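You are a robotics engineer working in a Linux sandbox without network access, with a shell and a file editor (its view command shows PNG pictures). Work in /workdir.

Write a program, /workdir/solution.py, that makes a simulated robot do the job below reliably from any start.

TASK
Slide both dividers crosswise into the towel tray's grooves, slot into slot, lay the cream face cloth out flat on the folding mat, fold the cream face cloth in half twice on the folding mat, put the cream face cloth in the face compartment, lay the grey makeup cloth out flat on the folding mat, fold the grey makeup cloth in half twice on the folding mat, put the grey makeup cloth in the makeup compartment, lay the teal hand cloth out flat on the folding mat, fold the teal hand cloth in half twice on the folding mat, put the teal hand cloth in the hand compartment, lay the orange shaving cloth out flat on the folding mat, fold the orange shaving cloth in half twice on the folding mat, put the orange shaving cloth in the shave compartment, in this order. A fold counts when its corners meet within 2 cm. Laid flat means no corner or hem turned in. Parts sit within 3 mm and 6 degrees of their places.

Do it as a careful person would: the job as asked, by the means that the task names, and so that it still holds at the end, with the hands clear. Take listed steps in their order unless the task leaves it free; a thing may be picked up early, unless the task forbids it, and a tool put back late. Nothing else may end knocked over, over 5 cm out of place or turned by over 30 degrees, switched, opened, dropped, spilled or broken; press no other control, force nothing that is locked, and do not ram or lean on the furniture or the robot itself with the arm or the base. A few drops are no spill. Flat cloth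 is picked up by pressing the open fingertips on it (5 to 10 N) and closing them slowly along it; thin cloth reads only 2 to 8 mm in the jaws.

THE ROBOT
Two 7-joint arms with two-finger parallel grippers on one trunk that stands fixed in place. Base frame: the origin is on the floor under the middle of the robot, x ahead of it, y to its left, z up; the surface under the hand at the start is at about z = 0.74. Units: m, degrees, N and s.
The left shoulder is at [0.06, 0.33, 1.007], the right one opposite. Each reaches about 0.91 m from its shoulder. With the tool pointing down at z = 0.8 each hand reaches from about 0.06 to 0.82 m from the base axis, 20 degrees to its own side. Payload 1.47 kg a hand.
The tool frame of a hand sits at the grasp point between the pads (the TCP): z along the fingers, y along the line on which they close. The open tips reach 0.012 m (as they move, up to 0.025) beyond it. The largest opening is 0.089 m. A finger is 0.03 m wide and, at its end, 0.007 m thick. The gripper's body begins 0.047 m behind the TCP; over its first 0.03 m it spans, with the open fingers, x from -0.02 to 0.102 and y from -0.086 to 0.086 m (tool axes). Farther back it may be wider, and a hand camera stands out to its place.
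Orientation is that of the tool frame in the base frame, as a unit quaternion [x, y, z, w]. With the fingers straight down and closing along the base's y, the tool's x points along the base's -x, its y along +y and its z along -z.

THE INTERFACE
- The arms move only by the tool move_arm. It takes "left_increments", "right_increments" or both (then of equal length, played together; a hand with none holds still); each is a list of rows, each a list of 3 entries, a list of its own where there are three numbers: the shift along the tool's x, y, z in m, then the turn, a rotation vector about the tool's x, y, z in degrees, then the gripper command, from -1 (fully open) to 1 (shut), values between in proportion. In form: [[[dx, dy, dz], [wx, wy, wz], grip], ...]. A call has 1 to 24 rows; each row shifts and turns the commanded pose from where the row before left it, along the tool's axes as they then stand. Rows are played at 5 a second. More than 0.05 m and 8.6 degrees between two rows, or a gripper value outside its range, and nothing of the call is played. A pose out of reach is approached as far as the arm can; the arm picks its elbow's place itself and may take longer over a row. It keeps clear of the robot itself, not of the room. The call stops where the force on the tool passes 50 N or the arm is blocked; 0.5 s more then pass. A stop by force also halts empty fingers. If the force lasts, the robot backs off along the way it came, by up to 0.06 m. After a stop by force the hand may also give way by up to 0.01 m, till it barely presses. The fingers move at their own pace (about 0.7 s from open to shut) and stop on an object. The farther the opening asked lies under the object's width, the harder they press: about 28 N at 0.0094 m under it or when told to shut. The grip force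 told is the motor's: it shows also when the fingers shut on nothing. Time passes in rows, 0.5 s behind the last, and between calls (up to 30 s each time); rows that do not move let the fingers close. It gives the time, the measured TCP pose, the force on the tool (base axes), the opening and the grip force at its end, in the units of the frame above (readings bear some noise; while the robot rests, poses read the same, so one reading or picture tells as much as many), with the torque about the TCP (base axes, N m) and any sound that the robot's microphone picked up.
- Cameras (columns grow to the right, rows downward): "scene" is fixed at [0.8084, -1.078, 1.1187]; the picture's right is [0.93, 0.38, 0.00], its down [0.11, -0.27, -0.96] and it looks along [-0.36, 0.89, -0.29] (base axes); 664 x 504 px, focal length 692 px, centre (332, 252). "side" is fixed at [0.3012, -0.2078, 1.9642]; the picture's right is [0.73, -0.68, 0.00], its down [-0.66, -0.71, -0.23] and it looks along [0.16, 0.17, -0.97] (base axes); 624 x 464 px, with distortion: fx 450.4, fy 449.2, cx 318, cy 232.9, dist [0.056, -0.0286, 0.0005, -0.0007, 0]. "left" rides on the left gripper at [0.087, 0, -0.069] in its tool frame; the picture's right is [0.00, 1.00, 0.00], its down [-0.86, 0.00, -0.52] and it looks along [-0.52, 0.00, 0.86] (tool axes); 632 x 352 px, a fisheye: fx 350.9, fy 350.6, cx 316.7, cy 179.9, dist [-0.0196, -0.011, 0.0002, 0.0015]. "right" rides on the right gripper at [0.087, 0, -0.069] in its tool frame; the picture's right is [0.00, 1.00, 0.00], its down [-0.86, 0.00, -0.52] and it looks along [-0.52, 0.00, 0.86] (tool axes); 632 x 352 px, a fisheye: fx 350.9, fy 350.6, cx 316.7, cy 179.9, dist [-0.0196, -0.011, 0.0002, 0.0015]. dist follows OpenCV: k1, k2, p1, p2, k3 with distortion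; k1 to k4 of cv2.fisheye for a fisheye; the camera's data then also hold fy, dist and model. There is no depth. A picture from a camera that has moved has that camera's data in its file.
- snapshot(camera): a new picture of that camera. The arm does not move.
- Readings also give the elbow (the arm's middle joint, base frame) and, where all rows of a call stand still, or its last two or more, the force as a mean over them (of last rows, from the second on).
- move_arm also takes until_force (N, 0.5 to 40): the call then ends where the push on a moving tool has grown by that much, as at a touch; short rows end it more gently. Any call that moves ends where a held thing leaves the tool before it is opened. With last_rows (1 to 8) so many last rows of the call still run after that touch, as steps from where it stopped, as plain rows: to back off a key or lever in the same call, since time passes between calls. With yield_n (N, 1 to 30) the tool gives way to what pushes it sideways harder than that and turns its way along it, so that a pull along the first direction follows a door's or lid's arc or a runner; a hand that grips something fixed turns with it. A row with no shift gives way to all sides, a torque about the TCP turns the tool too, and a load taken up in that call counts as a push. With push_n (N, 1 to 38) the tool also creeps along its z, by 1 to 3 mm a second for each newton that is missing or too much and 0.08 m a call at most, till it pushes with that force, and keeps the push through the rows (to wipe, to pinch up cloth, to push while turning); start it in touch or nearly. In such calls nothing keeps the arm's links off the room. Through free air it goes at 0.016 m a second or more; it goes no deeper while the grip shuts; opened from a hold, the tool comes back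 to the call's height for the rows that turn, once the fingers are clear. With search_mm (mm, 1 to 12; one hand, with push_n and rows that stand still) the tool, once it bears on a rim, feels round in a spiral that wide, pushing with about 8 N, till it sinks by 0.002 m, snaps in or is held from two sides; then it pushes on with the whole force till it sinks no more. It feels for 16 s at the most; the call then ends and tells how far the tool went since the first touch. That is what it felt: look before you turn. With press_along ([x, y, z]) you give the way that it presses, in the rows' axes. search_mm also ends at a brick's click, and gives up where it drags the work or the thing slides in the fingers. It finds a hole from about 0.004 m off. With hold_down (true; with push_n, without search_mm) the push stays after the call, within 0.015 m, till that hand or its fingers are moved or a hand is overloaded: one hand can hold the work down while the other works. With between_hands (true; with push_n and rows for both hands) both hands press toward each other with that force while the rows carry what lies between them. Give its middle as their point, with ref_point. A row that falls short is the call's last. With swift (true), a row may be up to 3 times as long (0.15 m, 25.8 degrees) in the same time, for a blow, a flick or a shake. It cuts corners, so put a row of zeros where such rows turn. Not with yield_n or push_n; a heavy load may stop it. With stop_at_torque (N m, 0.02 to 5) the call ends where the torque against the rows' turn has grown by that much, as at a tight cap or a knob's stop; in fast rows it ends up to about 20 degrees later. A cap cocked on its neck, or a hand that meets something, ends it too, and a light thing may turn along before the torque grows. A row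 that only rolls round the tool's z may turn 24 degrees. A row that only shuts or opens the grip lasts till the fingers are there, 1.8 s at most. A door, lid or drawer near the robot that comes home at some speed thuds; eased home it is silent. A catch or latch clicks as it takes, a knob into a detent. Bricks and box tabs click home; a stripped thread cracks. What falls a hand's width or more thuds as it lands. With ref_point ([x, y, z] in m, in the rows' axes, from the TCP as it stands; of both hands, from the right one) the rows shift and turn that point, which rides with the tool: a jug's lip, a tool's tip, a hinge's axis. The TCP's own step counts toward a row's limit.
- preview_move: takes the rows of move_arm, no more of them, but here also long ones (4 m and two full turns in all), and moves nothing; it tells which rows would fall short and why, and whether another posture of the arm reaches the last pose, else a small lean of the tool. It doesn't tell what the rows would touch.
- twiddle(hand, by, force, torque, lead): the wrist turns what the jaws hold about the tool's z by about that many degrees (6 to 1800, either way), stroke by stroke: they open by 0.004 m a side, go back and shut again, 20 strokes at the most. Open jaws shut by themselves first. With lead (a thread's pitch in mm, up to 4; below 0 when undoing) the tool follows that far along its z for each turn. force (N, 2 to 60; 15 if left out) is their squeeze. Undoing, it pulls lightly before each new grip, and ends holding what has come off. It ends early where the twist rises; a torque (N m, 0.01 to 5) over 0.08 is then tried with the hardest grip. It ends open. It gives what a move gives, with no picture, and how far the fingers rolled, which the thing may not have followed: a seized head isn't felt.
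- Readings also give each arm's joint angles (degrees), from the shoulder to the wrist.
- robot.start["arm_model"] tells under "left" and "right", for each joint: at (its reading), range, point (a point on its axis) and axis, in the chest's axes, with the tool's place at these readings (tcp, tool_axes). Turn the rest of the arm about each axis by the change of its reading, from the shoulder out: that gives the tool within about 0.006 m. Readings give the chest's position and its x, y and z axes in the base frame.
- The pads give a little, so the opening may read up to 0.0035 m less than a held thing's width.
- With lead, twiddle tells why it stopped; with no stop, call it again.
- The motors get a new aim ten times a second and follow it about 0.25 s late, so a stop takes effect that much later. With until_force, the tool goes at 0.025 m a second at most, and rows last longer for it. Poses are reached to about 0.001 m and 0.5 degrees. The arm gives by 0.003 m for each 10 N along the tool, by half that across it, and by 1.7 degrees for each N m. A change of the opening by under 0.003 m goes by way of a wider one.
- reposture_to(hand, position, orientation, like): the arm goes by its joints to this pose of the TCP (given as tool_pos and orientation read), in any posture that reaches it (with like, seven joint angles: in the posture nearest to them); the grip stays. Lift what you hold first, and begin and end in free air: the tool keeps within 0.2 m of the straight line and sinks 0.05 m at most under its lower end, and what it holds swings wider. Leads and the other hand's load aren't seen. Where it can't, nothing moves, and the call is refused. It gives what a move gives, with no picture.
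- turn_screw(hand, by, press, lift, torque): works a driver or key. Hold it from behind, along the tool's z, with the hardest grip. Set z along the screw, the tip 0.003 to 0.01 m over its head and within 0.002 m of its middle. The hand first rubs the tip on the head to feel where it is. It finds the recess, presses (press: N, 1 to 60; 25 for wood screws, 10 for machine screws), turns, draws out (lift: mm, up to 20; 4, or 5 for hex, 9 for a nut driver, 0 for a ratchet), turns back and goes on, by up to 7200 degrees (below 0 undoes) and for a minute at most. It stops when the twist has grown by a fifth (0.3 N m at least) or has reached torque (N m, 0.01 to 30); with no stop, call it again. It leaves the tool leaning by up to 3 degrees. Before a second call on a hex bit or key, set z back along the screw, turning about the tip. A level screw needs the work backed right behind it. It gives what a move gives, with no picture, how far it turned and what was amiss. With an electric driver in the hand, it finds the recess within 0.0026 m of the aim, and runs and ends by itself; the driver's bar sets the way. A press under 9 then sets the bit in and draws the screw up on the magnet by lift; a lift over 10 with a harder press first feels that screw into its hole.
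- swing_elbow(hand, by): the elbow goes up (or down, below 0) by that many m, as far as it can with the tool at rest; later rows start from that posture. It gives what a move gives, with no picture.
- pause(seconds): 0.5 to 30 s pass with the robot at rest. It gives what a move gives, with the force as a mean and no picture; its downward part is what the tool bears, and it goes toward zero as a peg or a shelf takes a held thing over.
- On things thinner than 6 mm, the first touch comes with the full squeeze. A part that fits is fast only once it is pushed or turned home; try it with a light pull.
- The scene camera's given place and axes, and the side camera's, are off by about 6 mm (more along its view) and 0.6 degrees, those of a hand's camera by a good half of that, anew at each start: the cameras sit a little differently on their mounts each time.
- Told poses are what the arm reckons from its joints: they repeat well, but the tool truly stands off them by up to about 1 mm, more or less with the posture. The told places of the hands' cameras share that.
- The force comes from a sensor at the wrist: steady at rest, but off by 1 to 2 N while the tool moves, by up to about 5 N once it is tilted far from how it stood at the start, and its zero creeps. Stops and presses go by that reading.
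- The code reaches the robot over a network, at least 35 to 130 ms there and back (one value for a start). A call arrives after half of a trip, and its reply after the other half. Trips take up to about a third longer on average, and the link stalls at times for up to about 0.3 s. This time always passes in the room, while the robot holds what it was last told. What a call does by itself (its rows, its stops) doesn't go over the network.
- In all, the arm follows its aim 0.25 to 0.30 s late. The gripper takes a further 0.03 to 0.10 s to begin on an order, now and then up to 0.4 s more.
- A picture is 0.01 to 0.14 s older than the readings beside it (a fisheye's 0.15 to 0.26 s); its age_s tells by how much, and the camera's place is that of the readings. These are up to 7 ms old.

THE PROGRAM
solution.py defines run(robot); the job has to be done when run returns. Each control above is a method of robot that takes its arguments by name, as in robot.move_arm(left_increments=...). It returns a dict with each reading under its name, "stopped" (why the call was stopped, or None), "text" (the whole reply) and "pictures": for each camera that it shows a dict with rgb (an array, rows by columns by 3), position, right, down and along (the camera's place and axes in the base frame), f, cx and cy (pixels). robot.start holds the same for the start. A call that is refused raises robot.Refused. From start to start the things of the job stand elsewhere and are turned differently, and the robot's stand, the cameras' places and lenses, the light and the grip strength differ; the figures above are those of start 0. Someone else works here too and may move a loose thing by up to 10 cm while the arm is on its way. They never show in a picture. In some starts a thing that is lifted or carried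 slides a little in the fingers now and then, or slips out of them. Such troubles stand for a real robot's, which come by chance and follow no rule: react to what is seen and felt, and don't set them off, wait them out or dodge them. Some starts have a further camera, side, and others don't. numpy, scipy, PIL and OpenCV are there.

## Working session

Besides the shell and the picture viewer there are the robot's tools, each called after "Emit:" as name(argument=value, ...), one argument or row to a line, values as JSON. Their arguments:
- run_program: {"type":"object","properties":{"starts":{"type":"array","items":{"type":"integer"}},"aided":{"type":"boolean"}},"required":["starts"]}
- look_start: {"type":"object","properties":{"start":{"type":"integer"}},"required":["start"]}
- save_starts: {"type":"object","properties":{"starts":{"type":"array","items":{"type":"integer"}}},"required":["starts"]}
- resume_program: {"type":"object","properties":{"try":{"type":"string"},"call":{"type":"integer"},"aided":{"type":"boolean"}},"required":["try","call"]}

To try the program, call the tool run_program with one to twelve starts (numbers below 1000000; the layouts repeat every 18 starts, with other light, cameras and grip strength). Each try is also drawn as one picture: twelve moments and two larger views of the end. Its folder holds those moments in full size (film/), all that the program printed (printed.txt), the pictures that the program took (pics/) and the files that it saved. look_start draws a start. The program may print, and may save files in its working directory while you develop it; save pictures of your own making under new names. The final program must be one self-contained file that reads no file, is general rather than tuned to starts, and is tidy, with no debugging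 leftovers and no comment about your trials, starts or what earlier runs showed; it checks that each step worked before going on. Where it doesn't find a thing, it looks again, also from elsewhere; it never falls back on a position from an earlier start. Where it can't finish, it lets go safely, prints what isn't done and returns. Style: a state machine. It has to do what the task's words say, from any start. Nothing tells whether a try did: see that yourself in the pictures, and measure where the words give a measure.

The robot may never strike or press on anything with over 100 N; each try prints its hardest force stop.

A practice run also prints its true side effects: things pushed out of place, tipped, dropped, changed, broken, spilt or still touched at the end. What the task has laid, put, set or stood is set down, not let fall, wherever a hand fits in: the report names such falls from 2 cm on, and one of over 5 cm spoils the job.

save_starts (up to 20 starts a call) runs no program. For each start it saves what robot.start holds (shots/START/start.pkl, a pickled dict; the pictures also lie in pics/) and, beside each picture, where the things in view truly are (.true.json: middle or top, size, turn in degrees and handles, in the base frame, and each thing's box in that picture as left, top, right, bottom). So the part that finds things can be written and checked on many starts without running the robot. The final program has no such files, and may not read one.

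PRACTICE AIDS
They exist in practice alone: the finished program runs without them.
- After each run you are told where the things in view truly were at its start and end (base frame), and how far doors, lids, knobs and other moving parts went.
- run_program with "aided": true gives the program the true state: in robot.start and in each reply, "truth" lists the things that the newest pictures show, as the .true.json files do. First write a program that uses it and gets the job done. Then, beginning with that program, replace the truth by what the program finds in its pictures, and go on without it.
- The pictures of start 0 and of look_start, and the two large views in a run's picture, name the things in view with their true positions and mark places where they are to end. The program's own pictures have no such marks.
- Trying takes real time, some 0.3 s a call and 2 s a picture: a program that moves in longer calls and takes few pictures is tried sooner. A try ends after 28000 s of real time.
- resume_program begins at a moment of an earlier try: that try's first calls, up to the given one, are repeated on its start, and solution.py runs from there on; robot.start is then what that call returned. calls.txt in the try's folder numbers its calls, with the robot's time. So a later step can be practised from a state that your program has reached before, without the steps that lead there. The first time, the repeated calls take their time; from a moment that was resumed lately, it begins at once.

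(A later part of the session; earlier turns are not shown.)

```bash
cd /workdir; sed -n 1,420p src/g_job.py
```

```text
# ---------------------------------------------------------------- the job

SURVEY_POSES = {hand: pose((0.5, 0.3 * side - 0.03), 1.17, 0, FULL_OPEN, (28, 0)) for hand, side in SIDE.items()}
LOOK_SHIFTS = ((0.0, 0.0), (-0.08, 0.15), (-0.08, -0.15), (0.08, 0.0))


class State(Enum):
    SURVEY = auto()
    TAKE_DIVIDER = auto()
    INSERT_DIVIDER = auto()
    REGRIP_DIVIDER = auto()
    SEAT_DIVIDER = auto()
    FIND_CLOTH = auto()
    DRAW_OUT = auto()
    FISH_OUT = auto()
    CLEAR_MAT = auto()
    OPEN_UP = auto()
    INSPECT = auto()
    SPREAD = auto()
    SLIDE = auto()
    FOLD_ONCE = auto()
    CHECK_HALF = auto()
    FOLD_AGAIN = auto()
    CHECK_QUARTER = auto()
    STOW = auto()
    CHECK_STOWED = auto()
    UNFOLD = auto()
    RECOVER = auto()
    NEXT_ITEM = auto()
    REVIEW = auto()
    DONE = auto()


class Job:
    """The state machine: each state has a method of its name, which returns the next state."""

    def __init__(self, robot):
        self.robot = robot
        self.hands = Hands(robot)
        self.arms = self.hands.arms
        self.eyes = Eyes(robot, self.hands)
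        self.todo = list(DIVIDERS) + list(COMPARTMENTS)
        self.visits = Counter()
        self.quarters, self.stands, self.places, self.gaps = {}, {}, {}, {}
        self.watched = self.watch_pose = self.mat_views = None
        self.cloth = self.pair = self.corners = self.frame = self.tops = self.handle = None
        self.spreads = self.slides = self.misses = 0

    @property
    def item(self):
        return self.todo[0]

    @property
    def mat(self):
        return self.eyes.slabs["mat"]

    @property
    def tray(self):
        return self.eyes.slabs["tray"]

    def run(self):
        state = State.SURVEY
        try:
            while state is not State.DONE:
                state = self.step(state)
        except (Trouble, self.robot.Refused) as reason:
            print("Not done:", ", ".join(self.todo), "-", reason)
        self.withdraw()

    def step(self, state):
        key = state, len(self.todo)
        self.visits[key] += 1
        if self.visits[key] > {State.INSPECT: 60, State.SPREAD: 35}.get(state, 18):
            raise Trouble(f"no success at the step {state.name.lower()}")
        try:
            return getattr(self, state.name.lower())()
        except Interrupted:
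            return State.RECOVER

    def tries(self, state):
        return self.visits[state, len(self.todo)]

    def next_item(self):
        self.todo.pop(0)
        if not self.todo:
            return State.REVIEW
        return State.TAKE_DIVIDER if self.item in DIVIDERS else State.CLEAR_MAT

    def withdraw(self):
        """Sets down what is still held and takes the hands clear."""
        hands = self.hands
        holding = [hand for hand in HANDS if self.hands.holds(hand)]
        with suppress(Interrupted):
            if holding and self.item in DIVIDERS:
                self.stand_on_mat()
            elif holding:
                hands.move({hand: changed(hands.at[hand], z=MAT_Z + 0.03) for hand in holding}, until_force=8)
        hands.move({hand: changed(hands.at[hand], width=max(hands.at[hand][6], 0.025)) for hand in HANDS})
        hands.travel(**{hand: changed(hands.at[hand], z=max(hands.at[hand][2], 1.0)) for hand in HANDS})

    # ------------------------------------------------------------ looking

    def aside(self, hand):
        """Where a hand waits while the other one works on the mat."""
        return pose(self.mat.at(0.02, 0.42 * SIDE[hand]), 1.03, 60 * SIDE[hand], FULL_OPEN)

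    def step_aside(self, hand):
        if not self.hands.arrived(hand, self.aside(hand)):
            self.hands.travel(**{hand: self.aside(hand)})

    def look_at_table(self, shift=(0.0, 0.0)):
        return self.eyes.look(*HANDS, **{hand: shifted(SURVEY_POSES[hand], shift) for hand in HANDS})

    def look_at_mat(self, ahead=0.0, height=0.335):
        return self.eyes.look(*HANDS, **{hand: pose(self.mat.at(ahead, 0.125 * side), MAT_Z + height, 90 * side,
                                                    FULL_OPEN, (0, 8 * side)) for hand, side in SIDE.items()})

    def above_tray(self, az):
        return self.arms["right"].overhead(self.tray.centre + 0.02 * direction(az), 1.04, az, 25)

    def look_at_tray(self, az, **others):
        """Measures the tray from above with the right hand's camera, following it if it was moved."""
        width = 0 if self.hands.holds("right") else FULL_OPEN
        for _ in range(4):
            before = self.tray.centre
            view, = self.eyes.look("right", right=changed(self.above_tray(az), width=width), **others)
            if self.eyes.update("tray", [view]) and distance(before, self.tray.centre) < 0.02:
                return view
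        raise Trouble("the tray isn't in sight")

    def beside_tray(self):
        """A pose from which the left hand's camera watches the tray."""
        return pose(self.tray.centre + (0, 0.30), 1.0, 90, FULL_OPEN, (0, -22))

    def watch_tray(self):
        """Follows small shifts of the tray with the left hand's camera; tells whether it is still near its place."""
        misfit, seen = fit_slab(self.tray, "tray", [self.eyes.snap("left")])
        before, self.watched = self.watched or seen, seen
        if misfit > 0.012 or distance(seen.centre, self.tray.centre) > 0.018 or abs(seen.yaw - self.tray.yaw) > 3:
            return False
        self.eyes.slabs["tray"] = self.tray.placed(*self.tray.centre + seen.centre - before.centre,
                                                   self.tray.yaw + seen.yaw - before.yaw)
        return True

    def survey(self):
        for hand in sorted(HANDS, key=lambda h: SIDE[h] * self.hands.at[h][1]):
            self.hands.reposture(hand, SURVEY_POSES[hand])
        views = self.look_at_table(LOOK_SHIFTS[(self.tries(State.SURVEY) - 1) % len(LOOK_SHIFTS)])
        if not all(self.eyes.update(name, views, afresh=True) for name in SLABS):
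            return State.SURVEY
        views += self.look_at_mat()
        views += self.eyes.look(*HANDS, left=self.arms["left"].overhead(self.mat.centre, 1.0, -80),
                                right=self.above_tray(-90))
        views += self.eyes.look("right", left=self.beside_tray(), right=self.above_tray(0))
        for az in (90, 150 + self.arms["right"].outward(self.tray.centre)):
            views += self.eyes.look("right", right=self.above_tray(az))
        self.eyes.update("tray", views[-4:], afresh=True)
        self.eyes.calibrate(views)
        if any(fit_slab(slab, name, views)[0] > 0.003 for name, slab in self.eyes.slabs.items()):
            return State.SURVEY
        self.eyes.mark_table()
        self.quarters = read_labels(views[-3], self.tray)
        self.stands = dict.fromkeys(DIVIDERS, self.eyes.spot_dividers(views[:2]))
        self.note_cloths(views[:2])
        return State.TAKE_DIVIDER

    def note_cloths(self, views):
        grid = table_grid(0.76)
        rgb = composite(views, grid)
        for colour in COMPARTMENTS:
            blob = grid.blob(shows(rgb, colour) & (self.eyes.table.outside(grid.xy) < -0.01), 0.04)
            self.places[colour] = grid.xy[blob].mean(0) if blob.any() else None

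    # ------------------------------------------------------------ dividers

    def groove_azimuth(self):
        """The hand's azimuth along the grooves of the divider whose turn it is."""
        return wrap(self.tray.yaw + 90 * (self.item == "short") + 35, 180) - 35

    def aim_at_tray(self):
        """Measures the tray with the hand turned as it will be for the divider, and begins to watch it."""
        self.look_at_tray(self.groove_azimuth(), left=self.beside_tray())
        if distance(self.hands.at["left"][:2], self.beside_tray()[:2]) > 0.02:
            self.hands.travel(left=self.beside_tray())
        self.watched, self.watch_pose = None, self.hands.at["left"]
        self.watch_tray()

    def take_divider(self):
        """Finds the divider near the place where it was last, or else searches the table, and lifts it by its middle."""
        def measures(edge, name):
            return abs(2 * edge.half[0] - DIVIDERS[name]) < 0.006 and self.tray.outside(edge.midline(1)).min() > 0

        arm, (centre, yaw) = self.arms["right"], self.stands[self.item]
        shift = np.array(LOOK_SHIFTS[self.misses % len(LOOK_SHIFTS)])
        centre = centre + shift * (1, 0.4)
        self.aim_at_tray()
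        for _ in range(3):
            if self.mat.local(centre)[1] > -0.3:
                self.step_aside("left")
            view, = self.eyes.look("right", right=arm.overhead(centre, 0.93, arm.azimuth(centre, yaw + 90, 180), 31))
            edges = [edge for edge in top_edges(view, centre) if self.stands_loose(edge)
                     and not any(measures(edge, name) for name in DIVIDERS if name != self.item)]
            if not edges:
                break
            edge = min(edges, key=lambda e: abs(2 * e.half[0] - DIVIDERS[self.item]))
            if measures(edge, self.item) and abs(edge.local(view.place[:2])[1]) < 0.05:
                self.stands[self.item], self.misses = (edge.centre, edge.yaw), 0
                return State.INSERT_DIVIDER if self.lift_divider(edge.centre, edge.yaw) else State.TAKE_DIVIDER
            if edge.half[0] > 0.14 and distance(edge.centre, centre) < 0.02:
                return State.REGRIP_DIVIDER if self.lift_divider(edge.centre, edge.yaw) else State.TAKE_DIVIDER
            centre, yaw = edge.centre, edge.yaw
        self.misses += 1
        if self.misses % len(LOOK_SHIFTS) == 0:
            self.stands[self.item] = self.eyes.spot_dividers(self.look_at_table())
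        return State.TAKE_DIVIDER

    def stands_loose(self, edge):
        """Whether a streak is neither one of the tray's walls nor a divider that already sits."""
        points = edge.midline(0.5)
        seated = self.item == "long" and np.abs(self.tray.local(points)[:, 0]).max() < 0.015
        return not seated and np.abs(self.tray.outside(points)).max() > 0.015

    def lift_divider(self, centre, yaw):
        arm, hands = self.arms["right"], self.hands
        az = wrap(yaw + 35, 180) - 35
        place = centre - GRIP_OFFSET[self.item] * direction(az)
        grip = pose(place, DIVIDER_Z - GRIP_DEPTH, az, 0.019, arm.lean(place))
        hands.travel(right=backed(grip, 0.062))
        if not hands.move(dict(right=grip, step=0.005), until_force=5) and hands.at["right"][2] > RIM_Z + 0.002:
            return False
        grip = hands.at["right"]
        hands.move(dict(right=changed(grip, width=0), rows=2))
        if not 0.002 < hands.width("right") < 0.009:
            hands.move(dict(right=grip))
            return False
        hands.carry(dict(right=backed(hands.at["right"], 0.03), step=0.015),
                    dict(right=changed(hands.at["right"], z=0.845), step=0.025))
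        return True

    def insert_divider(self):
        """Wiggles one end into its groove, keeps it pushed against the wall, and wiggles the other end in."""
        hands, half = self.hands, DIVIDERS[self.item] / 2
        ahead, aside = DIP_OFFSETS[self.tries(State.REGRIP_DIVIDER) % len(DIP_OFFSETS)]

        def holding(farther, z, pitch, sway=0.0, **pace):
            """The leg that brings the divider's leading lower corner to this height, so much farther than it dips."""
            az = self.groove_azimuth()
            corner = self.tray.centre + (half + ahead + farther) * direction(az) + (aside + sway) * direction(az + 90)
            p = pose(corner, z, az, 0, -pitch * direction(az))
            p[:3] -= rotation_of(p).apply([half + GRIP_OFFSET[self.item], 0, DIVIDER_HEIGHT - GRIP_DEPTH])
            return dict(right=p, **pace)

        def wiggle(first, last, swings):
            return [holding(*stage, 0.0025 * np.sin(k * np.pi / 4), step=0.005)
                    for k, stage in enumerate(np.linspace(first, last, 8 * swings + 1))]

        hover, dipped = holding(0, RIM_Z + 0.02, 5), RIM_Z - 0.014
        hands.carry(hover, dict(hover, left=self.watch_pose))
        if not self.watch_tray():
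            self.aim_at_tray()
            return State.INSERT_DIVIDER
        hands.resync("right", 0)
        free = hands.torque("right")
        entered = hands.move(hover, *wiggle((0, RIM_Z, 5), (0, dipped, 5), 2), until_force=7)
        torque = hands.torque("right") - free
        self.note("dip", entered, torque)
        if not entered or torque[:2] @ direction(self.groove_azimuth() + 90) < -0.2:
            return State.REGRIP_DIVIDER
        hands.move(holding(0.005, dipped, 4, step=0.002), *wiggle((0.0065, dipped, 2.5), (0.009, dipped, 0), 2), until_force=12)
        self.note("level", hands.force("right"), hands.torque("right") - free)
        hands.move(holding(0.0085, FLOOR_Z - 0.002, 0, step=0.005), until_force=8)
        height = hands.position("right")[2] + GRIP_DEPTH - DIVIDER_Z
        self.note("down", height, hands.force("right"))
        if height > 0.014 and hands.holds("right"):
            return State.REGRIP_DIVIDER
        hands.move(dict(right=changed(hands.at["right"], width=0.02)))
        return State.SEAT_DIVIDER

    def regrip_divider(self):
        """Stands the divider on the mat, which sets it level again, so that it can be taken anew."""
        if not self.hands.holds("right"):
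            raise Interrupted
        self.stand_on_mat()
        return State.TAKE_DIVIDER

    def stand_on_mat(self):
        hands, place = self.hands, self.mat.at(0.03, 0.03)
        hands.carry(dict(right=changed(hands.at["right"], z=0.845), step=0.015))
        self.step_aside("left")
        az = self.mat.yaw - 90
        over = pose(place - GRIP_OFFSET[self.item] * direction(az), 0.845, az, 0)
        hands.carry(dict(right=over), dict(right=changed(over, z=0.81), step=0.025))
        hands.move(dict(right=changed(over, z=MAT_Z + 0.005), step=0.005), until_force=8)
        loose = shifted(hands.at["right"], z=0.003, width=0.009)
        hands.move(dict(right=loose, rows=4), dict(right=changed(loose, width=0.019), rows=2),
                   dict(right=shifted(loose, z=0.06, width=0.019), step=0.02))
        self.stands[self.item] = place, az

    def note(self, *what):
        pass

    def seat_divider(self):
        """Presses the divider home near both ends, which also measures its height, and looks at it."""
        hands, az = self.hands, self.groove_azimuth()
        middle, heights = hands.at["right"][:2] + GRIP_OFFSET[self.item] * direction(az), []
        for side in (1, -1):
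            over = pose(middle + 0.11 * side * direction(az), DIVIDER_Z + 0.035, az, 0)
            hands.move(dict(right=changed(hands.at["right"], z=over[2]), step=0.02), dict(right=over, rows=3))
            hands.move(dict(right=changed(over, z=DIVIDER_Z - 0.008), step=0.005), until_force=6)
            heights.append(hands.position("right")[2] - DIVIDER_Z)
        self.note("seat", np.round(heights, 4))
        view = self.look_at_tray(0)
        if max(heights) > 0.004 and self.lift_divider(middle, az):
            return State.REGRIP_DIVIDER
        if np.abs(heights).max() < 0.004 and self.divider_sits(self.item, view):
            return State.NEXT_ITEM
        return State.TAKE_DIVIDER

    def divider_sits(self, name, view):
        """Whether the divider's top edge, less yellow than the tray, runs along the tray's middle line."""
        strip = Grid(self.tray.centre, (0.15, 0.02), DIVIDER_Z, yaw=self.tray.yaw + 90 * (name == "short"))
        halves = np.array([np.nanmedian(half, 0) for half in np.array_split(tones(view.sample(strip.points))[..., 2], 2)])
        dips = ndimage.uniform_filter1d(np.percentile(halves, 70, axis=1)[:, None] - halves, 5)
        self.note("sits", dips.max(1), dips.argmax(1) - 20)
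        return dips.max(1).min() > 0.09 and np.abs(dips.argmax(1) - 20).max() <= 4

    # ------------------------------------------------------------ gripping cloth

    def pinch(self, **poses):
        """Presses the open fingertips on the cloth and closes them along it; after a miss they begin farther apart."""
        hands = self.hands
        start = {hand: backed(changed(p, width=p[6] + 0.008 * min(self.misses, 2)), 0.010) for hand, p in poses.items()}
        shut = {hand: changed(p, width=0) for hand, p in start.items()}
        twisted = {hand: changed(p, az=p[3] + 1.5) for hand, p in shut.items()}
        pressed = hands.travel(**start) and hands.move(dict(start, rows=3), dict(twisted, rows=5), dict(shut, rows=3), push_n=7)
        self.note("pinch", *[hands.width(hand) for hand in poses])
        self.misses = 0 if pressed and all(map(hands.holds, poses)) else self.misses + 1
        if self.misses:
            raise Interrupted

    def scoop(self, edges, inward, depth, thickness, least):
        """Takes all layers at an edge: one fingertip presses on them while the other closes in from the mat.

        edges maps each hand to its place on the edge and its azimuth. Jaws that hold less than the least width
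        have missed a layer and let go again. Returns whether the cloth is held."""
        def closing(share, **pace):
            leg = {}
            for hand, (edge, az) in edges.items():
                width = (depth + np.clip(-0.006 - self.mat.outside(edge), -0.003, 0.006)) * share
                gap = max(width, 1.7 * thickness)
                leg[hand] = pose(edge + inward * (depth - gap / 2), MAT_Z + thickness / 2 + 0.004, az, width,
                                 inward * np.degrees(np.arcsin(thickness / (gap + 0.007))))
            return dict(leg, **pace)

        hands = self.hands
        if not hands.travel(**{hand: self.aside(hand) for hand in HANDS} | closing(1)):
            return False
        hands.move(closing(1, rows=4), *map(closing, np.linspace(0.88, 0, 8)), closing(0, rows=3), push_n=7)
        self.note("scoop", *[hands.width(hand) for hand in edges])
        held = all(hands.holds(h) and hands.width(h) > least and np.linalg.norm(hands.force(h)[:2]) < 20 for h in edges)
        if not held:
            self.let_go(edges, -inward, depth + 0.01, 0.0)
        return held

    def let_go(self, holding, outward, width=0.02, sweep=0.035):
        """Opens, and strokes outward with the inner finger, which turns the held hem out."""
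        at = {hand: shifted(self.hands.at[hand], (width - 0.02) / 2 * outward, width=width) for hand in holding}
        self.hands.move(dict({h: shifted(p, z=0.004) for h, p in at.items()}, rows=3),
                        dict({h: shifted(p, sweep * outward, 0.008) for h, p in at.items()}, step=0.01),
                        dict({h: shifted(p, 1.15 * sweep * outward, 0.06) for h, p in at.items()}, step=0.03))

    def lay_down(self, span, length):
        """Lifts the cloth by both hands till it hangs free, and draws it down across the mat, away from the robot."""
        hands, mat = self.hands, self.mat
        first = dict(hands.at)
        line = first["left"][:2] - first["right"][:2]
        turn = wrap(mat.yaw + 90 - heading(line))
        begin = mat.local((first["left"][:2] + first["right"][:2]) / 2)

        def both(middle, height, share=1.0, **pace):
            reach = direction(heading(line) + turn * share) * np.interp(share, (0, 1), (np.linalg.norm(line), span)) / 2
            places = {hand: mat.at(middle) + side * reach for hand, side in SIDE.items()}
            return dict({hand: pose(xy, MAT_Z + height, first[hand][3] + turn * share, 0, first[hand][4:6] * (1 - share))
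                         for hand, xy in places.items()}, **pace)

        hands.carry(*[both(begin + ((-0.05, 0) - begin) * s, 0.22 * s, s * s) for s in (0.2, 0.4, 0.6, 0.8, 1.0)],
                    both((-0.19, 0), 0.27), both((-0.19, 0), 0.27))
        end = length - 0.135
        hands.carry(both((end - 0.035, 0), 0.06, step=0.035), both((end, 0), 0.012, step=0.025))
        self.let_go(HANDS, mat.axes[0])

    def recover(self):
        """Sets down on the mat whatever is still held after a broken-off move."""
        holding = [hand for hand in HANDS if self.hands.holds(hand)]
        if self.item in DIVIDERS:
            if holding:
                return State.REGRIP_DIVIDER
            self.stands[self.item] = self.hands.at["right"][:2], self.hands.at["right"][3]
            return State.TAKE_DIVIDER
        hands = self.hands
        raised = [hand for hand in holding if hands.at[hand][2] > MAT_Z + 0.04]
        if len(raised) == 2:
            self.lay_down(distance(hands.at["left"][:2], hands.at["right"][:2]), 0.23)
            return State.INSPECT
        if raised:
            self.step_aside(other(raised[0]))
            self.trail(raised[0], hands.at[raised[0]][3])
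            return State.OPEN_UP
        shut = [hand for hand in HANDS if hands.at[hand][6] == 0] or HANDS
        self.places[self.item] = np.mean([hands.at[hand][:2] for hand in shut], 0)
        self.let_go(shut, np.zeros(2), width=0.05)
        return State.INSPECT if self.mat.outside(self.places[self.item]) < 0.02 else State.FIND_CLOTH

    # ------------------------------------------------------------ laying out

    def intruder(self, depth):
        """The colour and outline of another cloth that reaches so deep onto the mat, or None."""
        for colour in self.todo[1:] if self.tries(State.CLEAR_MAT) < 12 else ():
            cloth = self.eyes.cloth(colour, self.mat_views, self.mat.centre)
            if cloth and self.mat.outside(cloth.points).min() < -depth:
```

```bash
cd /workdir; sed -n 420,800p src/g_job.py
```

```text
            if cloth and self.mat.outside(cloth.points).min() < -depth:
                return colour, cloth
        return None

    def clear_mat(self):
        """Lifts the tip of another cloth off the mat, over its far or its left edge."""
        self.measure_mat()
        intruder = self.intruder(0.007 if self.tries(State.CLEAR_MAT) < 3 else 0.016)
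        if not intruder:
            return State.FIND_CLOTH
        colour, cloth = intruder
        tip, (x, y) = cloth.points[self.mat.outside(cloth.points).argmin()], self.mat.local(cloth.centre)
        axis, hand = int(y - 0.035 > x), "left" if self.mat.local(tip)[1] > -0.05 else "right"
        way = self.mat.axes[axis] * (self.mat.half[axis] + 0.02 - self.mat.local(tip)[axis])
        near = cloth.points[np.linalg.norm(cloth.points - tip, axis=1) < 0.05].mean(0)
        place = tip + 0.03 * unit(near - tip)
        self.step_aside(other(hand))
        with suppress(Interrupted):
            self.pinch(**{hand: pose(place, MAT_Z, self.arms[hand].azimuth(place, heading(way), 180), 0.04)})
            held = self.hands.at[hand]
            self.hands.move({hand: shifted(held, way / 2, np.linalg.norm(way) / 2), "step": 0.02},
                            {hand: shifted(held, way, 0.015), "step": 0.02})
        self.let_go([hand], np.zeros(2), width=0.04)
        self.places[colour] = cloth.centre + way / 2
        return State.CLEAR_MAT

    def find_cloth(self):
        """Looks down on the cloth where it was last seen, or else searches the table for it."""
        for shift in LOOK_SHIFTS:
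            for height in (0.98, 1.02, 1.08):
                place = self.places[self.item]
                if place is None:
                    break
                hand = "left" if self.mat.local(place)[1] > 0 else "right"
                views = self.eyes.look(hand, **{hand: self.arms[hand].overhead(place, height),
                                                other(hand): self.aside(other(hand))})
                if self.see_cloth(views, place):
                    return State.DRAW_OUT
            self.note_cloths(self.look_at_table(shift))
        raise Trouble(f"the {self.item} cloth isn't in sight")

    def see_cloth(self, views, place, *window):
        """Notes the cloth's outline and place; tells whether all that lies on the table is in sight."""
        self.cloth = self.eyes.cloth(self.item, views, place, *window)
        self.places[self.item] = self.cloth and self.cloth.centre
        return bool(self.cloth) and (self.eyes.table.outside(self.cloth.cut.reshape(-1, 2)) < -0.002).sum() < 60

    def draw_out(self):
        """Picks the cloth up by its plainest corner and trails it over the mat."""
        def worth(choice):
            corner, hand = choice
            lean = np.linalg.norm(self.arms[hand].lean(corner.tip))
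            return (corner.merit - 0.012 * lean - (lean > 32) - (self.tray.outside(corner.tip) < 0.035)
                    - 0.003 * np.linalg.norm(self.trail_poses(hand, 0)[0][4:6])
                    + 0.02 * SIDE[hand] * np.sign(self.mat.local(corner.tip)[1]))

        if self.tray.outside(self.cloth.centre) < 0:
            return State.FISH_OUT
        corners = self.cloth.corners() or [Corner(self.cloth.points, self.cloth.points[:, 0].argmax())]
        choices = sorted(((c, hand) for c in corners for hand in HANDS), key=worth, reverse=True)[:3]
        corner, hand = choices[self.misses // 2 % len(choices)]
        arm, place = self.arms[hand], corner.tip + 0.036 * corner.inward
        lean = arm.lean(place)
        az = arm.outward(place) if np.linalg.norm(lean) > 4 else arm.azimuth(place, heading(corner.inward), 180)
        self.note("corner", hand, corner.tip, round(corner.merit, 2), lean)
        return self.pull(hand, pose(place, self.ground(place), az, 0.05, lean), corner.inward)

    def fish_out(self):
        """Feels for a cloth that lies askew in the tray, where it is farthest from the walls, and takes it out."""
        inner = self.cloth.centre + 0.6 * (self.cloth.points - self.cloth.centre)
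        room = np.minimum(np.abs(self.tray.outside(inner)), np.abs(self.tray.local(inner)).min(1))
        over = pose(inner[room.argmax()], CLEAR_Z, self.tray.yaw + 90 * (self.tries(State.FISH_OUT) % 2), 0.04)
        self.hands.travel(right=over)
        self.hands.move(dict(right=changed(over, z=FLOOR_Z), step=0.005), until_force=4)
        return self.pull("right", self.hands.at["right"], unit(self.cloth.centre - over[:2]))

    def pull(self, hand, grip, inward):
        """Pinches the cloth near a corner, lifts it till it hangs free, and trails it over the mat."""
        arm, centre, az = self.arms[hand], self.cloth.centre, grip[3]
        self.step_aside(other(hand))
        self.pinch(**{hand: grip})
        way = (((grip[:2] + centre) / 2, 0.95), (centre + 0.4 * (self.mat.centre - centre), 1.12))
        if self.tray.outside(centre) < 0.05:
            way = (way[0], (centre, 1.15), (self.mat.at(0, -0.14), 1.15))
        self.hands.carry(*[{hand: pose(xy, z, az, 0, arm.lean(xy, z))} for xy, z in way])
        self.trail(hand, az + self.mat.yaw - 90 * SIDE[hand] - heading(inward))
        return State.OPEN_UP

    def ground(self, xy):
        return MAT_Z if self.mat.outside(xy) < 0.01 else TABLE_Z

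    def trail_poses(self, hand, az):
        arm = self.arms[hand]
        way = [(self.mat.at(0.0, 0.04 + SIDE[hand] * y), MAT_Z + z) for y, z in ((-0.18, 0.375), (0.08, 0.06), (0.195, 0.03))]
        az = arm.outward(way[1][0]) + np.clip(wrap(az - arm.outward(way[1][0])), -135, 135)
        return [pose(xy, z, az, 0, arm.lean(xy, z)) for xy, z in way]

    def trail(self, hand, az):
        """Draws the hanging cloth down along the mat toward the hand's own side; its lowest corner trails behind."""
        first, *rest = self.trail_poses(hand, az)
        self.hands.carry({hand: first}, swift=True)
        self.hands.carry(*[{hand: p, "step": 0.04} for p in rest])
        self.places[self.item], self.spreads = self.mat.at(0, 0.04), 0

    def open_up(self):
        """The free hand takes the hem near the trailing corner; laid down by both, the cloth shows a whole edge."""
        holder = next(hand for hand in HANDS if self.hands.at[hand][6] == 0)
        hand, held = other(holder), self.hands.at[holder][:2]
        side = SIDE[hand]
        views = self.eyes.look(hand, **{hand: pose(held + 0.35 * side * self.mat.axes[1], 0.98, 90 * side, FULL_OPEN,
                                                   (0, 8 * side))})
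        self.see_cloth(views, self.mat.centre)
        corners = [c for c in self.cloth.corners() if distance(c.tip, held) > 0.24] if self.cloth else []
        if not corners:
            self.let_go([holder], -side * self.mat.axes[1], sweep=0.01)
            return State.INSPECT
        corner = max(corners, key=lambda c: distance(c.tip, held) + 0.03 * c.merit)
        way = 1 if corner.on_length > corner.back_length else -1
        before, hem, after = np.take(self.cloth.points, corner.index + way * np.array([60, 72, 84]), 0, mode="wrap")
        place = hem + 0.018 * way * left_of(unit(after - before))
        self.note("hem", corner.tip, round(corner.angle), corner.on_length, corner.back_length, round(distance(corner.tip, held), 3))
        az = 90 * side + wrap(heading(place - held) - 90 * side)
        self.pinch(**{hand: pose(place, self.ground(place), self.within_wrist(hand, place, az), 0.045)})
        self.lay_down(distance(place, held) - 0.005, 0.23)
        return State.INSPECT

    def within_wrist(self, hand, place, az):
        """The azimuth, or its opposite where the wrist can't turn so far."""
        turn = az - self.arms[hand].outward(place)
        return az if abs(turn) < 165 else az - 180 * np.sign(turn)

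    def measure_mat(self, *viewpoint):
        self.mat_views, before = self.look_at_mat(*viewpoint), self.mat.centre
        if self.eyes.update("mat", self.mat_views) and distance(before, self.mat.centre) > 0.02:
            self.mat_views = self.look_at_mat(*viewpoint)

    def inspect(self):
        """Decides whether the cloth lies flat on the mat, can be spread by one edge, or has to be drawn out anew."""
        self.measure_mat()
        if not self.see_cloth(self.mat_views, self.mat.centre):
            return State.FIND_CLOTH
        if self.intruder(0.02):
            return State.CLEAR_MAT
        corners, stray = self.cloth.quadrangle()
        corners = np.roll(corners, -int(self.mat.local(corners).sum(1).argmax()), 0)
        sides = np.linalg.norm(corners - np.roll(corners, -1, 0), axis=1)
        yaw = heading(corners[0] - corners[2] + left_of(corners[3] - corners[1])) - 45
        self.note("rect", self.mat.local(corners).round(3).tolist(), sides.round(3), round(stray, 4), round(self.cloth.area, 4), yaw)
        self.corners = np.array([self.cloth.farthest(direction(yaw + turn)) + 0.002 * direction(yaw + 90 * np.sign(turn))
                                 for turn in (45, 135, -135, -45)])
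        self.frame = Slab(self.corners[1], yaw, (0, 0), MAT_Z)
        placed = (self.mat.outside(self.corners) < (-0.009, -0.011, -0.004, -0.009)).all()
        if placed and stray < 0.0105 and np.abs(sides - CLOTH_SIDE).max() < 0.012:
            return State.FOLD_ONCE
        if not placed and self.cloth.area > 0.975 * CLOTH_SIDE ** 2 and self.spreads >= 3 and self.slides < 2:
            return State.SLIDE
        self.pair = self.best_edge()
        doubled = self.spreads >= 2 and self.cloth.area < 0.75 * CLOTH_SIDE ** 2
        return State.SPREAD if self.pair and not doubled and self.misses < 2 else State.DRAW_OUT

    def best_edge(self):
        """The two corners, in counter-clockwise order, that most likely have one whole hem between them."""
        best, corners = (0.12, None), self.cloth.corners()
        for a in corners:
            for b in corners:
                hem, chord = self.cloth.stretch(a.index, b.index), distance(a.tip, b.tip)
                if 0.215 < chord < CLOTH_SIDE + 0.012 and len(hem) < 290:
                    worth = (np.sqrt((a.merit + 0.03) * (b.merit + 0.03)) * np.exp(-((chord - CLOTH_SIDE) / 0.035) ** 2)
                             * (1 - 0.8 * self.mat.local((a.tip + b.tip) / 2)[0]))
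                    if worth > best[0] and min(self.tray.outside(a.tip), self.tray.outside(b.tip)) > 0.02:
                        best = worth, (a, b)
        self.note("edge", round(best[0], 2), best[1] and [c.tip for c in best[1]])
        return best[1]

    def spread(self):
        """Takes two neighbouring corners and lays the cloth down flat."""
        (a, b), inset = self.pair, 0.028
        self.spreads, self.slides = self.spreads + 1, 0
        grips = [(a.tip + inset * a.on + 0.012 * left_of(a.on), -a.on),
                 (b.tip + inset * b.back - 0.012 * left_of(b.back), -b.back)]
        grips = dict(zip(HANDS, sorted(grips, key=lambda grip: -grip[0][1])))
        poses = {}
        for hand, (place, outward) in grips.items():
            az = self.within_wrist(hand, place, 90 * SIDE[hand] + wrap(heading(outward) - 90 * SIDE[hand]))
            poses[hand] = pose(place, self.ground(place), az, 0.032, self.arms[hand].lean(place))
        self.pinch(**poses)
        self.lay_down(max(distance(grips["left"][0], grips["right"][0]), CLOTH_SIDE - 0.008 - 2 * inset), 0.238)
        return State.INSPECT

    def slide(self):
        """Moves the flat cloth to the middle of the mat under the spread fingertips of both hands."""
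        lying = self.mat.placed(*self.corners.mean(0), self.frame.yaw)
        leading = np.copysign(0.055, lying.local(self.mat.centre)[0])
        first, last = ({hand: pose(frame.at(leading, 0.095 * side), MAT_Z + 0.008, frame.yaw + 90 * side, 0.08)
                        for hand, side in SIDE.items()} for frame in (lying, self.mat))
        self.slides += 1
        if self.hands.travel(**first):
            self.hands.move(dict(first, rows=4), dict(last, rows=4, step=0.006), last, push_n=3)
        return State.INSPECT

    # ------------------------------------------------------------ folding and stowing

    def fold_over(self, ends, layers):
        """Carries the held hem over in an arch to the given places, lets it go there and smooths it out."""
        first = {hand: self.hands.at[hand] for hand in ends}
        ways = {hand: ends[hand] - first[hand][:2] for hand in ends}
        way = np.mean(list(ways.values()), 0)
        top = 0.425 * np.linalg.norm(way)
        self.hands.carry(*[dict({hand: shifted(p, ways[hand] * share, z, lean=p[4:6] * (1 - share))
                                 for hand, p in first.items()}, step=0.025)
                           for share, z in ((0.4, top), (0.6, top), (1.0, 0.004 * layers))])
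        self.note("held")
        self.let_go(ends, unit(way), 0.045, 0.0)
        self.note("free")
        self.smooth({hand: end - 0.05 * unit(way) for hand, end in ends.items()}, unit(way), layers)

    def smooth(self, pins, outward, layers, stroke=0.07, clearance=0.0045):
        """Pins the layers with one fingertip, so that they can't shift, and strokes the hem flat with the other."""
        def opening(width, z=0.0, **pace):
            lean = outward * np.degrees(np.arcsin(clearance / (width + 0.007)))
            return dict({hand: pose(pin + outward * width / 2, MAT_Z + 0.0029 * layers + clearance / 2 + z,
                                    self.hands.at[hand][3], width, lean) for hand, pin in pins.items()}, **pace)

        self.hands.move(opening(0.01, 0.05, rows=2), opening(0.01, 0.015, rows=2), opening(0.01, rows=2), opening(0.01),
                        *map(opening, np.linspace(0.01, stroke, 8)), opening(stroke, rows=2),
                        opening(stroke, 0.015), opening(stroke, 0.06))

    def see_folded(self, size, z):
        """Looks closely at the folded cloth; tells whether its outline fills the place that the fold should leave."""
        self.measure_mat(-0.135, 0.19)
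        self.see_cloth(self.mat_views, self.mat.centre, 0.2, z)
        if not self.cloth:
            return False
        local = self.frame.local(self.cloth.points)
        misfit = np.r_[local.min(0), local.max(0)] - (0, -size[1], size[0], 0)
        self.note("box", misfit, self.cloth.area)
        return np.abs(misfit).max() < 0.035

    def fold_once(self):
        """Both hands bring the far corners onto the near ones.

        They end a little to the left, since the second fold will shift the two layers against each other."""
        far_left, near_left, near_right, far_right = self.corners
        ahead, left = self.frame.axes
        edges, ends = {}, {}
        for hand, far, near in (("left", far_left, near_left), ("right", far_right, near_right)):
            inset = -0.035 * SIDE[hand] * left
            edges[hand] = self.cloth.border(far + inset, ahead), self.frame.yaw + 90 * SIDE[hand]
            ends[hand] = self.cloth.border(near + inset, -ahead) + HALF_OVERHANG * ahead + HALF_LEAD * left
        if not self.scoop(edges, -ahead, HALF_DEPTH, 0.003, 0.002):
            return State.INSPECT
        self.fold_over(ends, 2)
        self.note("f1")
        return State.CHECK_HALF

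    def check_half(self):
        """Measures how far the upper corners lie from the lower ones."""
        ahead, left = self.frame.axes
        if not self.see_folded((CLOTH_SIDE / 2, CLOTH_SIDE), MAT_Z + 0.005):
            return State.FIND_CLOTH
        self.tops = [top_corner(view, self.cloth.farthest(side * left - ahead), (ahead, -side * left), MAT_Z + 0.011)
                     for view, side in zip(self.mat_views, SIDE.values())]
        if any(top is None for top in self.tops):
            return State.DRAW_OUT
        gaps = (self.tops - self.corners[1:3]) @ self.frame.axes.T
        self.note("gaps", gaps.round(4).tolist())
        self.handle = "left", self.tops[0], MAT_Z + 0.006
        return self.judged(np.linalg.norm(gaps, axis=1).max(), State.FOLD_AGAIN)

    def judged(self, gap, onward):
        """The next state for a fold whose corners lie this far apart."""
        self.gaps[self.item] = gap
        return onward if gap < CORNER_GAP or self.tries(State.UNFOLD) >= 4 else State.UNFOLD

    def fold_again(self):
        """The right hand brings the right end, both layers, onto the left end."""
        far_left, near_left, near_right, far_right = self.corners
        skew = (self.tops[0] - near_left - self.tops[1] + near_right) @ self.frame.axes[0]
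        edge = near_right + 0.06 * unit(far_right - near_right)
        goal = near_left + (0.06 + skew / 2 + QUARTER_LEAD) * unit(far_left - near_left)
        way = unit(goal - edge)
        if not self.scoop({"right": (edge, heading(way) - 90)}, way, QUARTER_DEPTH, 0.007, 0.005):
            return State.CHECK_HALF
        self.fold_over({"right": goal - QUARTER_OVERHANG * way}, 4)
        self.note("f2")
        return State.CHECK_QUARTER

    def check_quarter(self):
        """Measures how far apart the four corners lie; the two covered ones are known from before."""
        near_left, (ahead, left) = self.corners[1], self.frame.axes
        if not self.see_folded((CLOTH_SIDE / 2, CLOTH_SIDE / 2), MAT_Z + 0.014):
            return State.FIND_CLOTH
        tips = self.cloth.tips(self.frame.yaw)
        top = top_corner(self.mat_views[0], tips[1], (ahead, -left), MAT_Z + 0.023)
        if top is None:
            return State.DRAW_OUT
        self.handle = "left", top, MAT_Z + 0.018
        self.note("packet", self.frame.local([self.tops[0], top, *tips]).round(4).tolist(), extent([near_left, self.tops[0], top, *tips]))
        return self.judged(extent([near_left, self.tops[0], top, *tips]), State.STOW)

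    def unfold(self):
        """Takes a cloth whose corners don't meet by its top layer, to lay it out anew."""
        hand, corner, z = self.handle
        inward = direction(self.mat.yaw - 45)
        return self.pull(hand, pose(corner + 0.04 * inward, z, self.mat.yaw + 90, 0.04), inward)

    def compartment(self, colour):
        middle = self.tray.at(self.quarters[COMPARTMENTS[colour]] * (self.tray.half / 2 - 0.0028))
        return Slab(middle, self.tray.yaw, self.tray.half / 2 - 0.006, FLOOR_Z)

    def stow(self):
        """Takes the folded cloth by all its layers and trails it in over the far wall, which keeps the layers taut."""
        def over(way, z, lean=0.0, **pace):
            return dict(right=pose(place + way * direction(yaw), FLOOR_Z + z, yaw + 87, 0, -lean * direction(yaw)), **pace)

        hands, ahead = self.hands, self.frame.axes[0]
        self.look_at_tray(60, left=self.aside("left"))
        edge = self.cloth.border(self.frame.at(0, -0.06), -ahead)
        if distance(edge, self.arms["left"].shoulder) < 0.27:
            hands.reposture("left", self.aside("left"), swing=48)  # turns the left shoulder away from the right wrist
        depth = STOW_DEPTH + np.clip(-self.frame.local(edge)[0], 0.001, 0.009)
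        if not self.scoop({"right": (edge, self.frame.yaw + 90)}, ahead, depth, 0.0095, 0.0122):
            return State.CHECK_QUARTER
        held, yaw = hands.at["right"], wrap(self.tray.yaw, 90)
        place = Slab(self.compartment(self.item).centre, yaw, (0, 0), 0).at(self.frame.local(held[:2]) + (-0.057, 0.055))
        hands.carry(*[dict(right=shifted(held, way * ahead, z), step=0.025)
                      for way, z in ((0.014, 0.036), (0.06, 0.09), (0.06, 0.17))], over(0.125, 0.17, step=0.04))
        self.note("hang")
        hands.carry(*[over(*stage, step=0.02)
                      for stage in ((0.125, 0.10), (0.05, 0.07), (0.02, 0.05, STOW_LEAN / 2), (0, 0.026, STOW_LEAN))])
        self.note("held")
        self.let_go(["right"], -direction(yaw), 0.055, 0.0)
        self.note("laid")
        return State.CHECK_STOWED

    def lies_inside(self, colour, view):
        """The outline of a cloth that lies wholly within its compartment, or None."""
        room = self.compartment(colour)
        cloth = self.eyes.cloth(colour, [view], room.centre, 0.16, RIM_Z - 0.005)
        self.note("inside", cloth and (room.outside(cloth.points).max(), cloth.area))
        return cloth if cloth and room.outside(cloth.points).max() < 0.004 and cloth.area > 0.012 else None

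    def check_stowed(self):
        """Sees that the cloth lies in its compartment and that its corners still meet."""
        self.cloth, yaw = self.lies_inside(self.item, self.look_at_tray(60)), wrap(self.tray.yaw, 90)
        self.places[self.item] = self.compartment(self.item).centre
        if not self.cloth:
            return State.FIND_CLOTH
        corner = self.cloth.farthest(direction(yaw + 135))
        view, = self.eyes.look("right", right=camera_pose(corner + 0.015 * direction(yaw + 135), FLOOR_Z + 0.24, 90, 14))
        near = self.eyes.cloth(self.item, [view], corner, 0.14, FLOOR_Z + 0.012)
        tips = (near or self.cloth).tips(yaw)
        top = top_corner(view, tips[1], (direction(yaw), direction(yaw - 90)), FLOOR_Z + 0.022)
        self.handle = "right", corner if top is None else top, FLOOR_Z + 0.018
        self.note("tray", top is not None and (tips - top).round(4).tolist(), top is not None and extent([top, *tips]))
        return self.judged(extent([self.handle[1], *tips]), State.NEXT_ITEM)

    def review(self):
        """Looks over the filled tray and tells what is amiss."""
        view = self.look_at_tray(0)
        faults = [f"the {colour} cloth isn't inside its compartment" for colour in COMPARTMENTS
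                  if not self.lies_inside(colour, view)]
        faults += [f"the {colour} cloth's corners lie {1000 * gap:.0f} mm apart" for colour, gap in self.gaps.items()
                   if gap >= CORNER_GAP]
        print("Not done: " + "; ".join(faults) if faults else "Done: the dividers sit and the four cloths are stowed.")
        return State.DONE


def run(robot):
    Job(robot).run()
```

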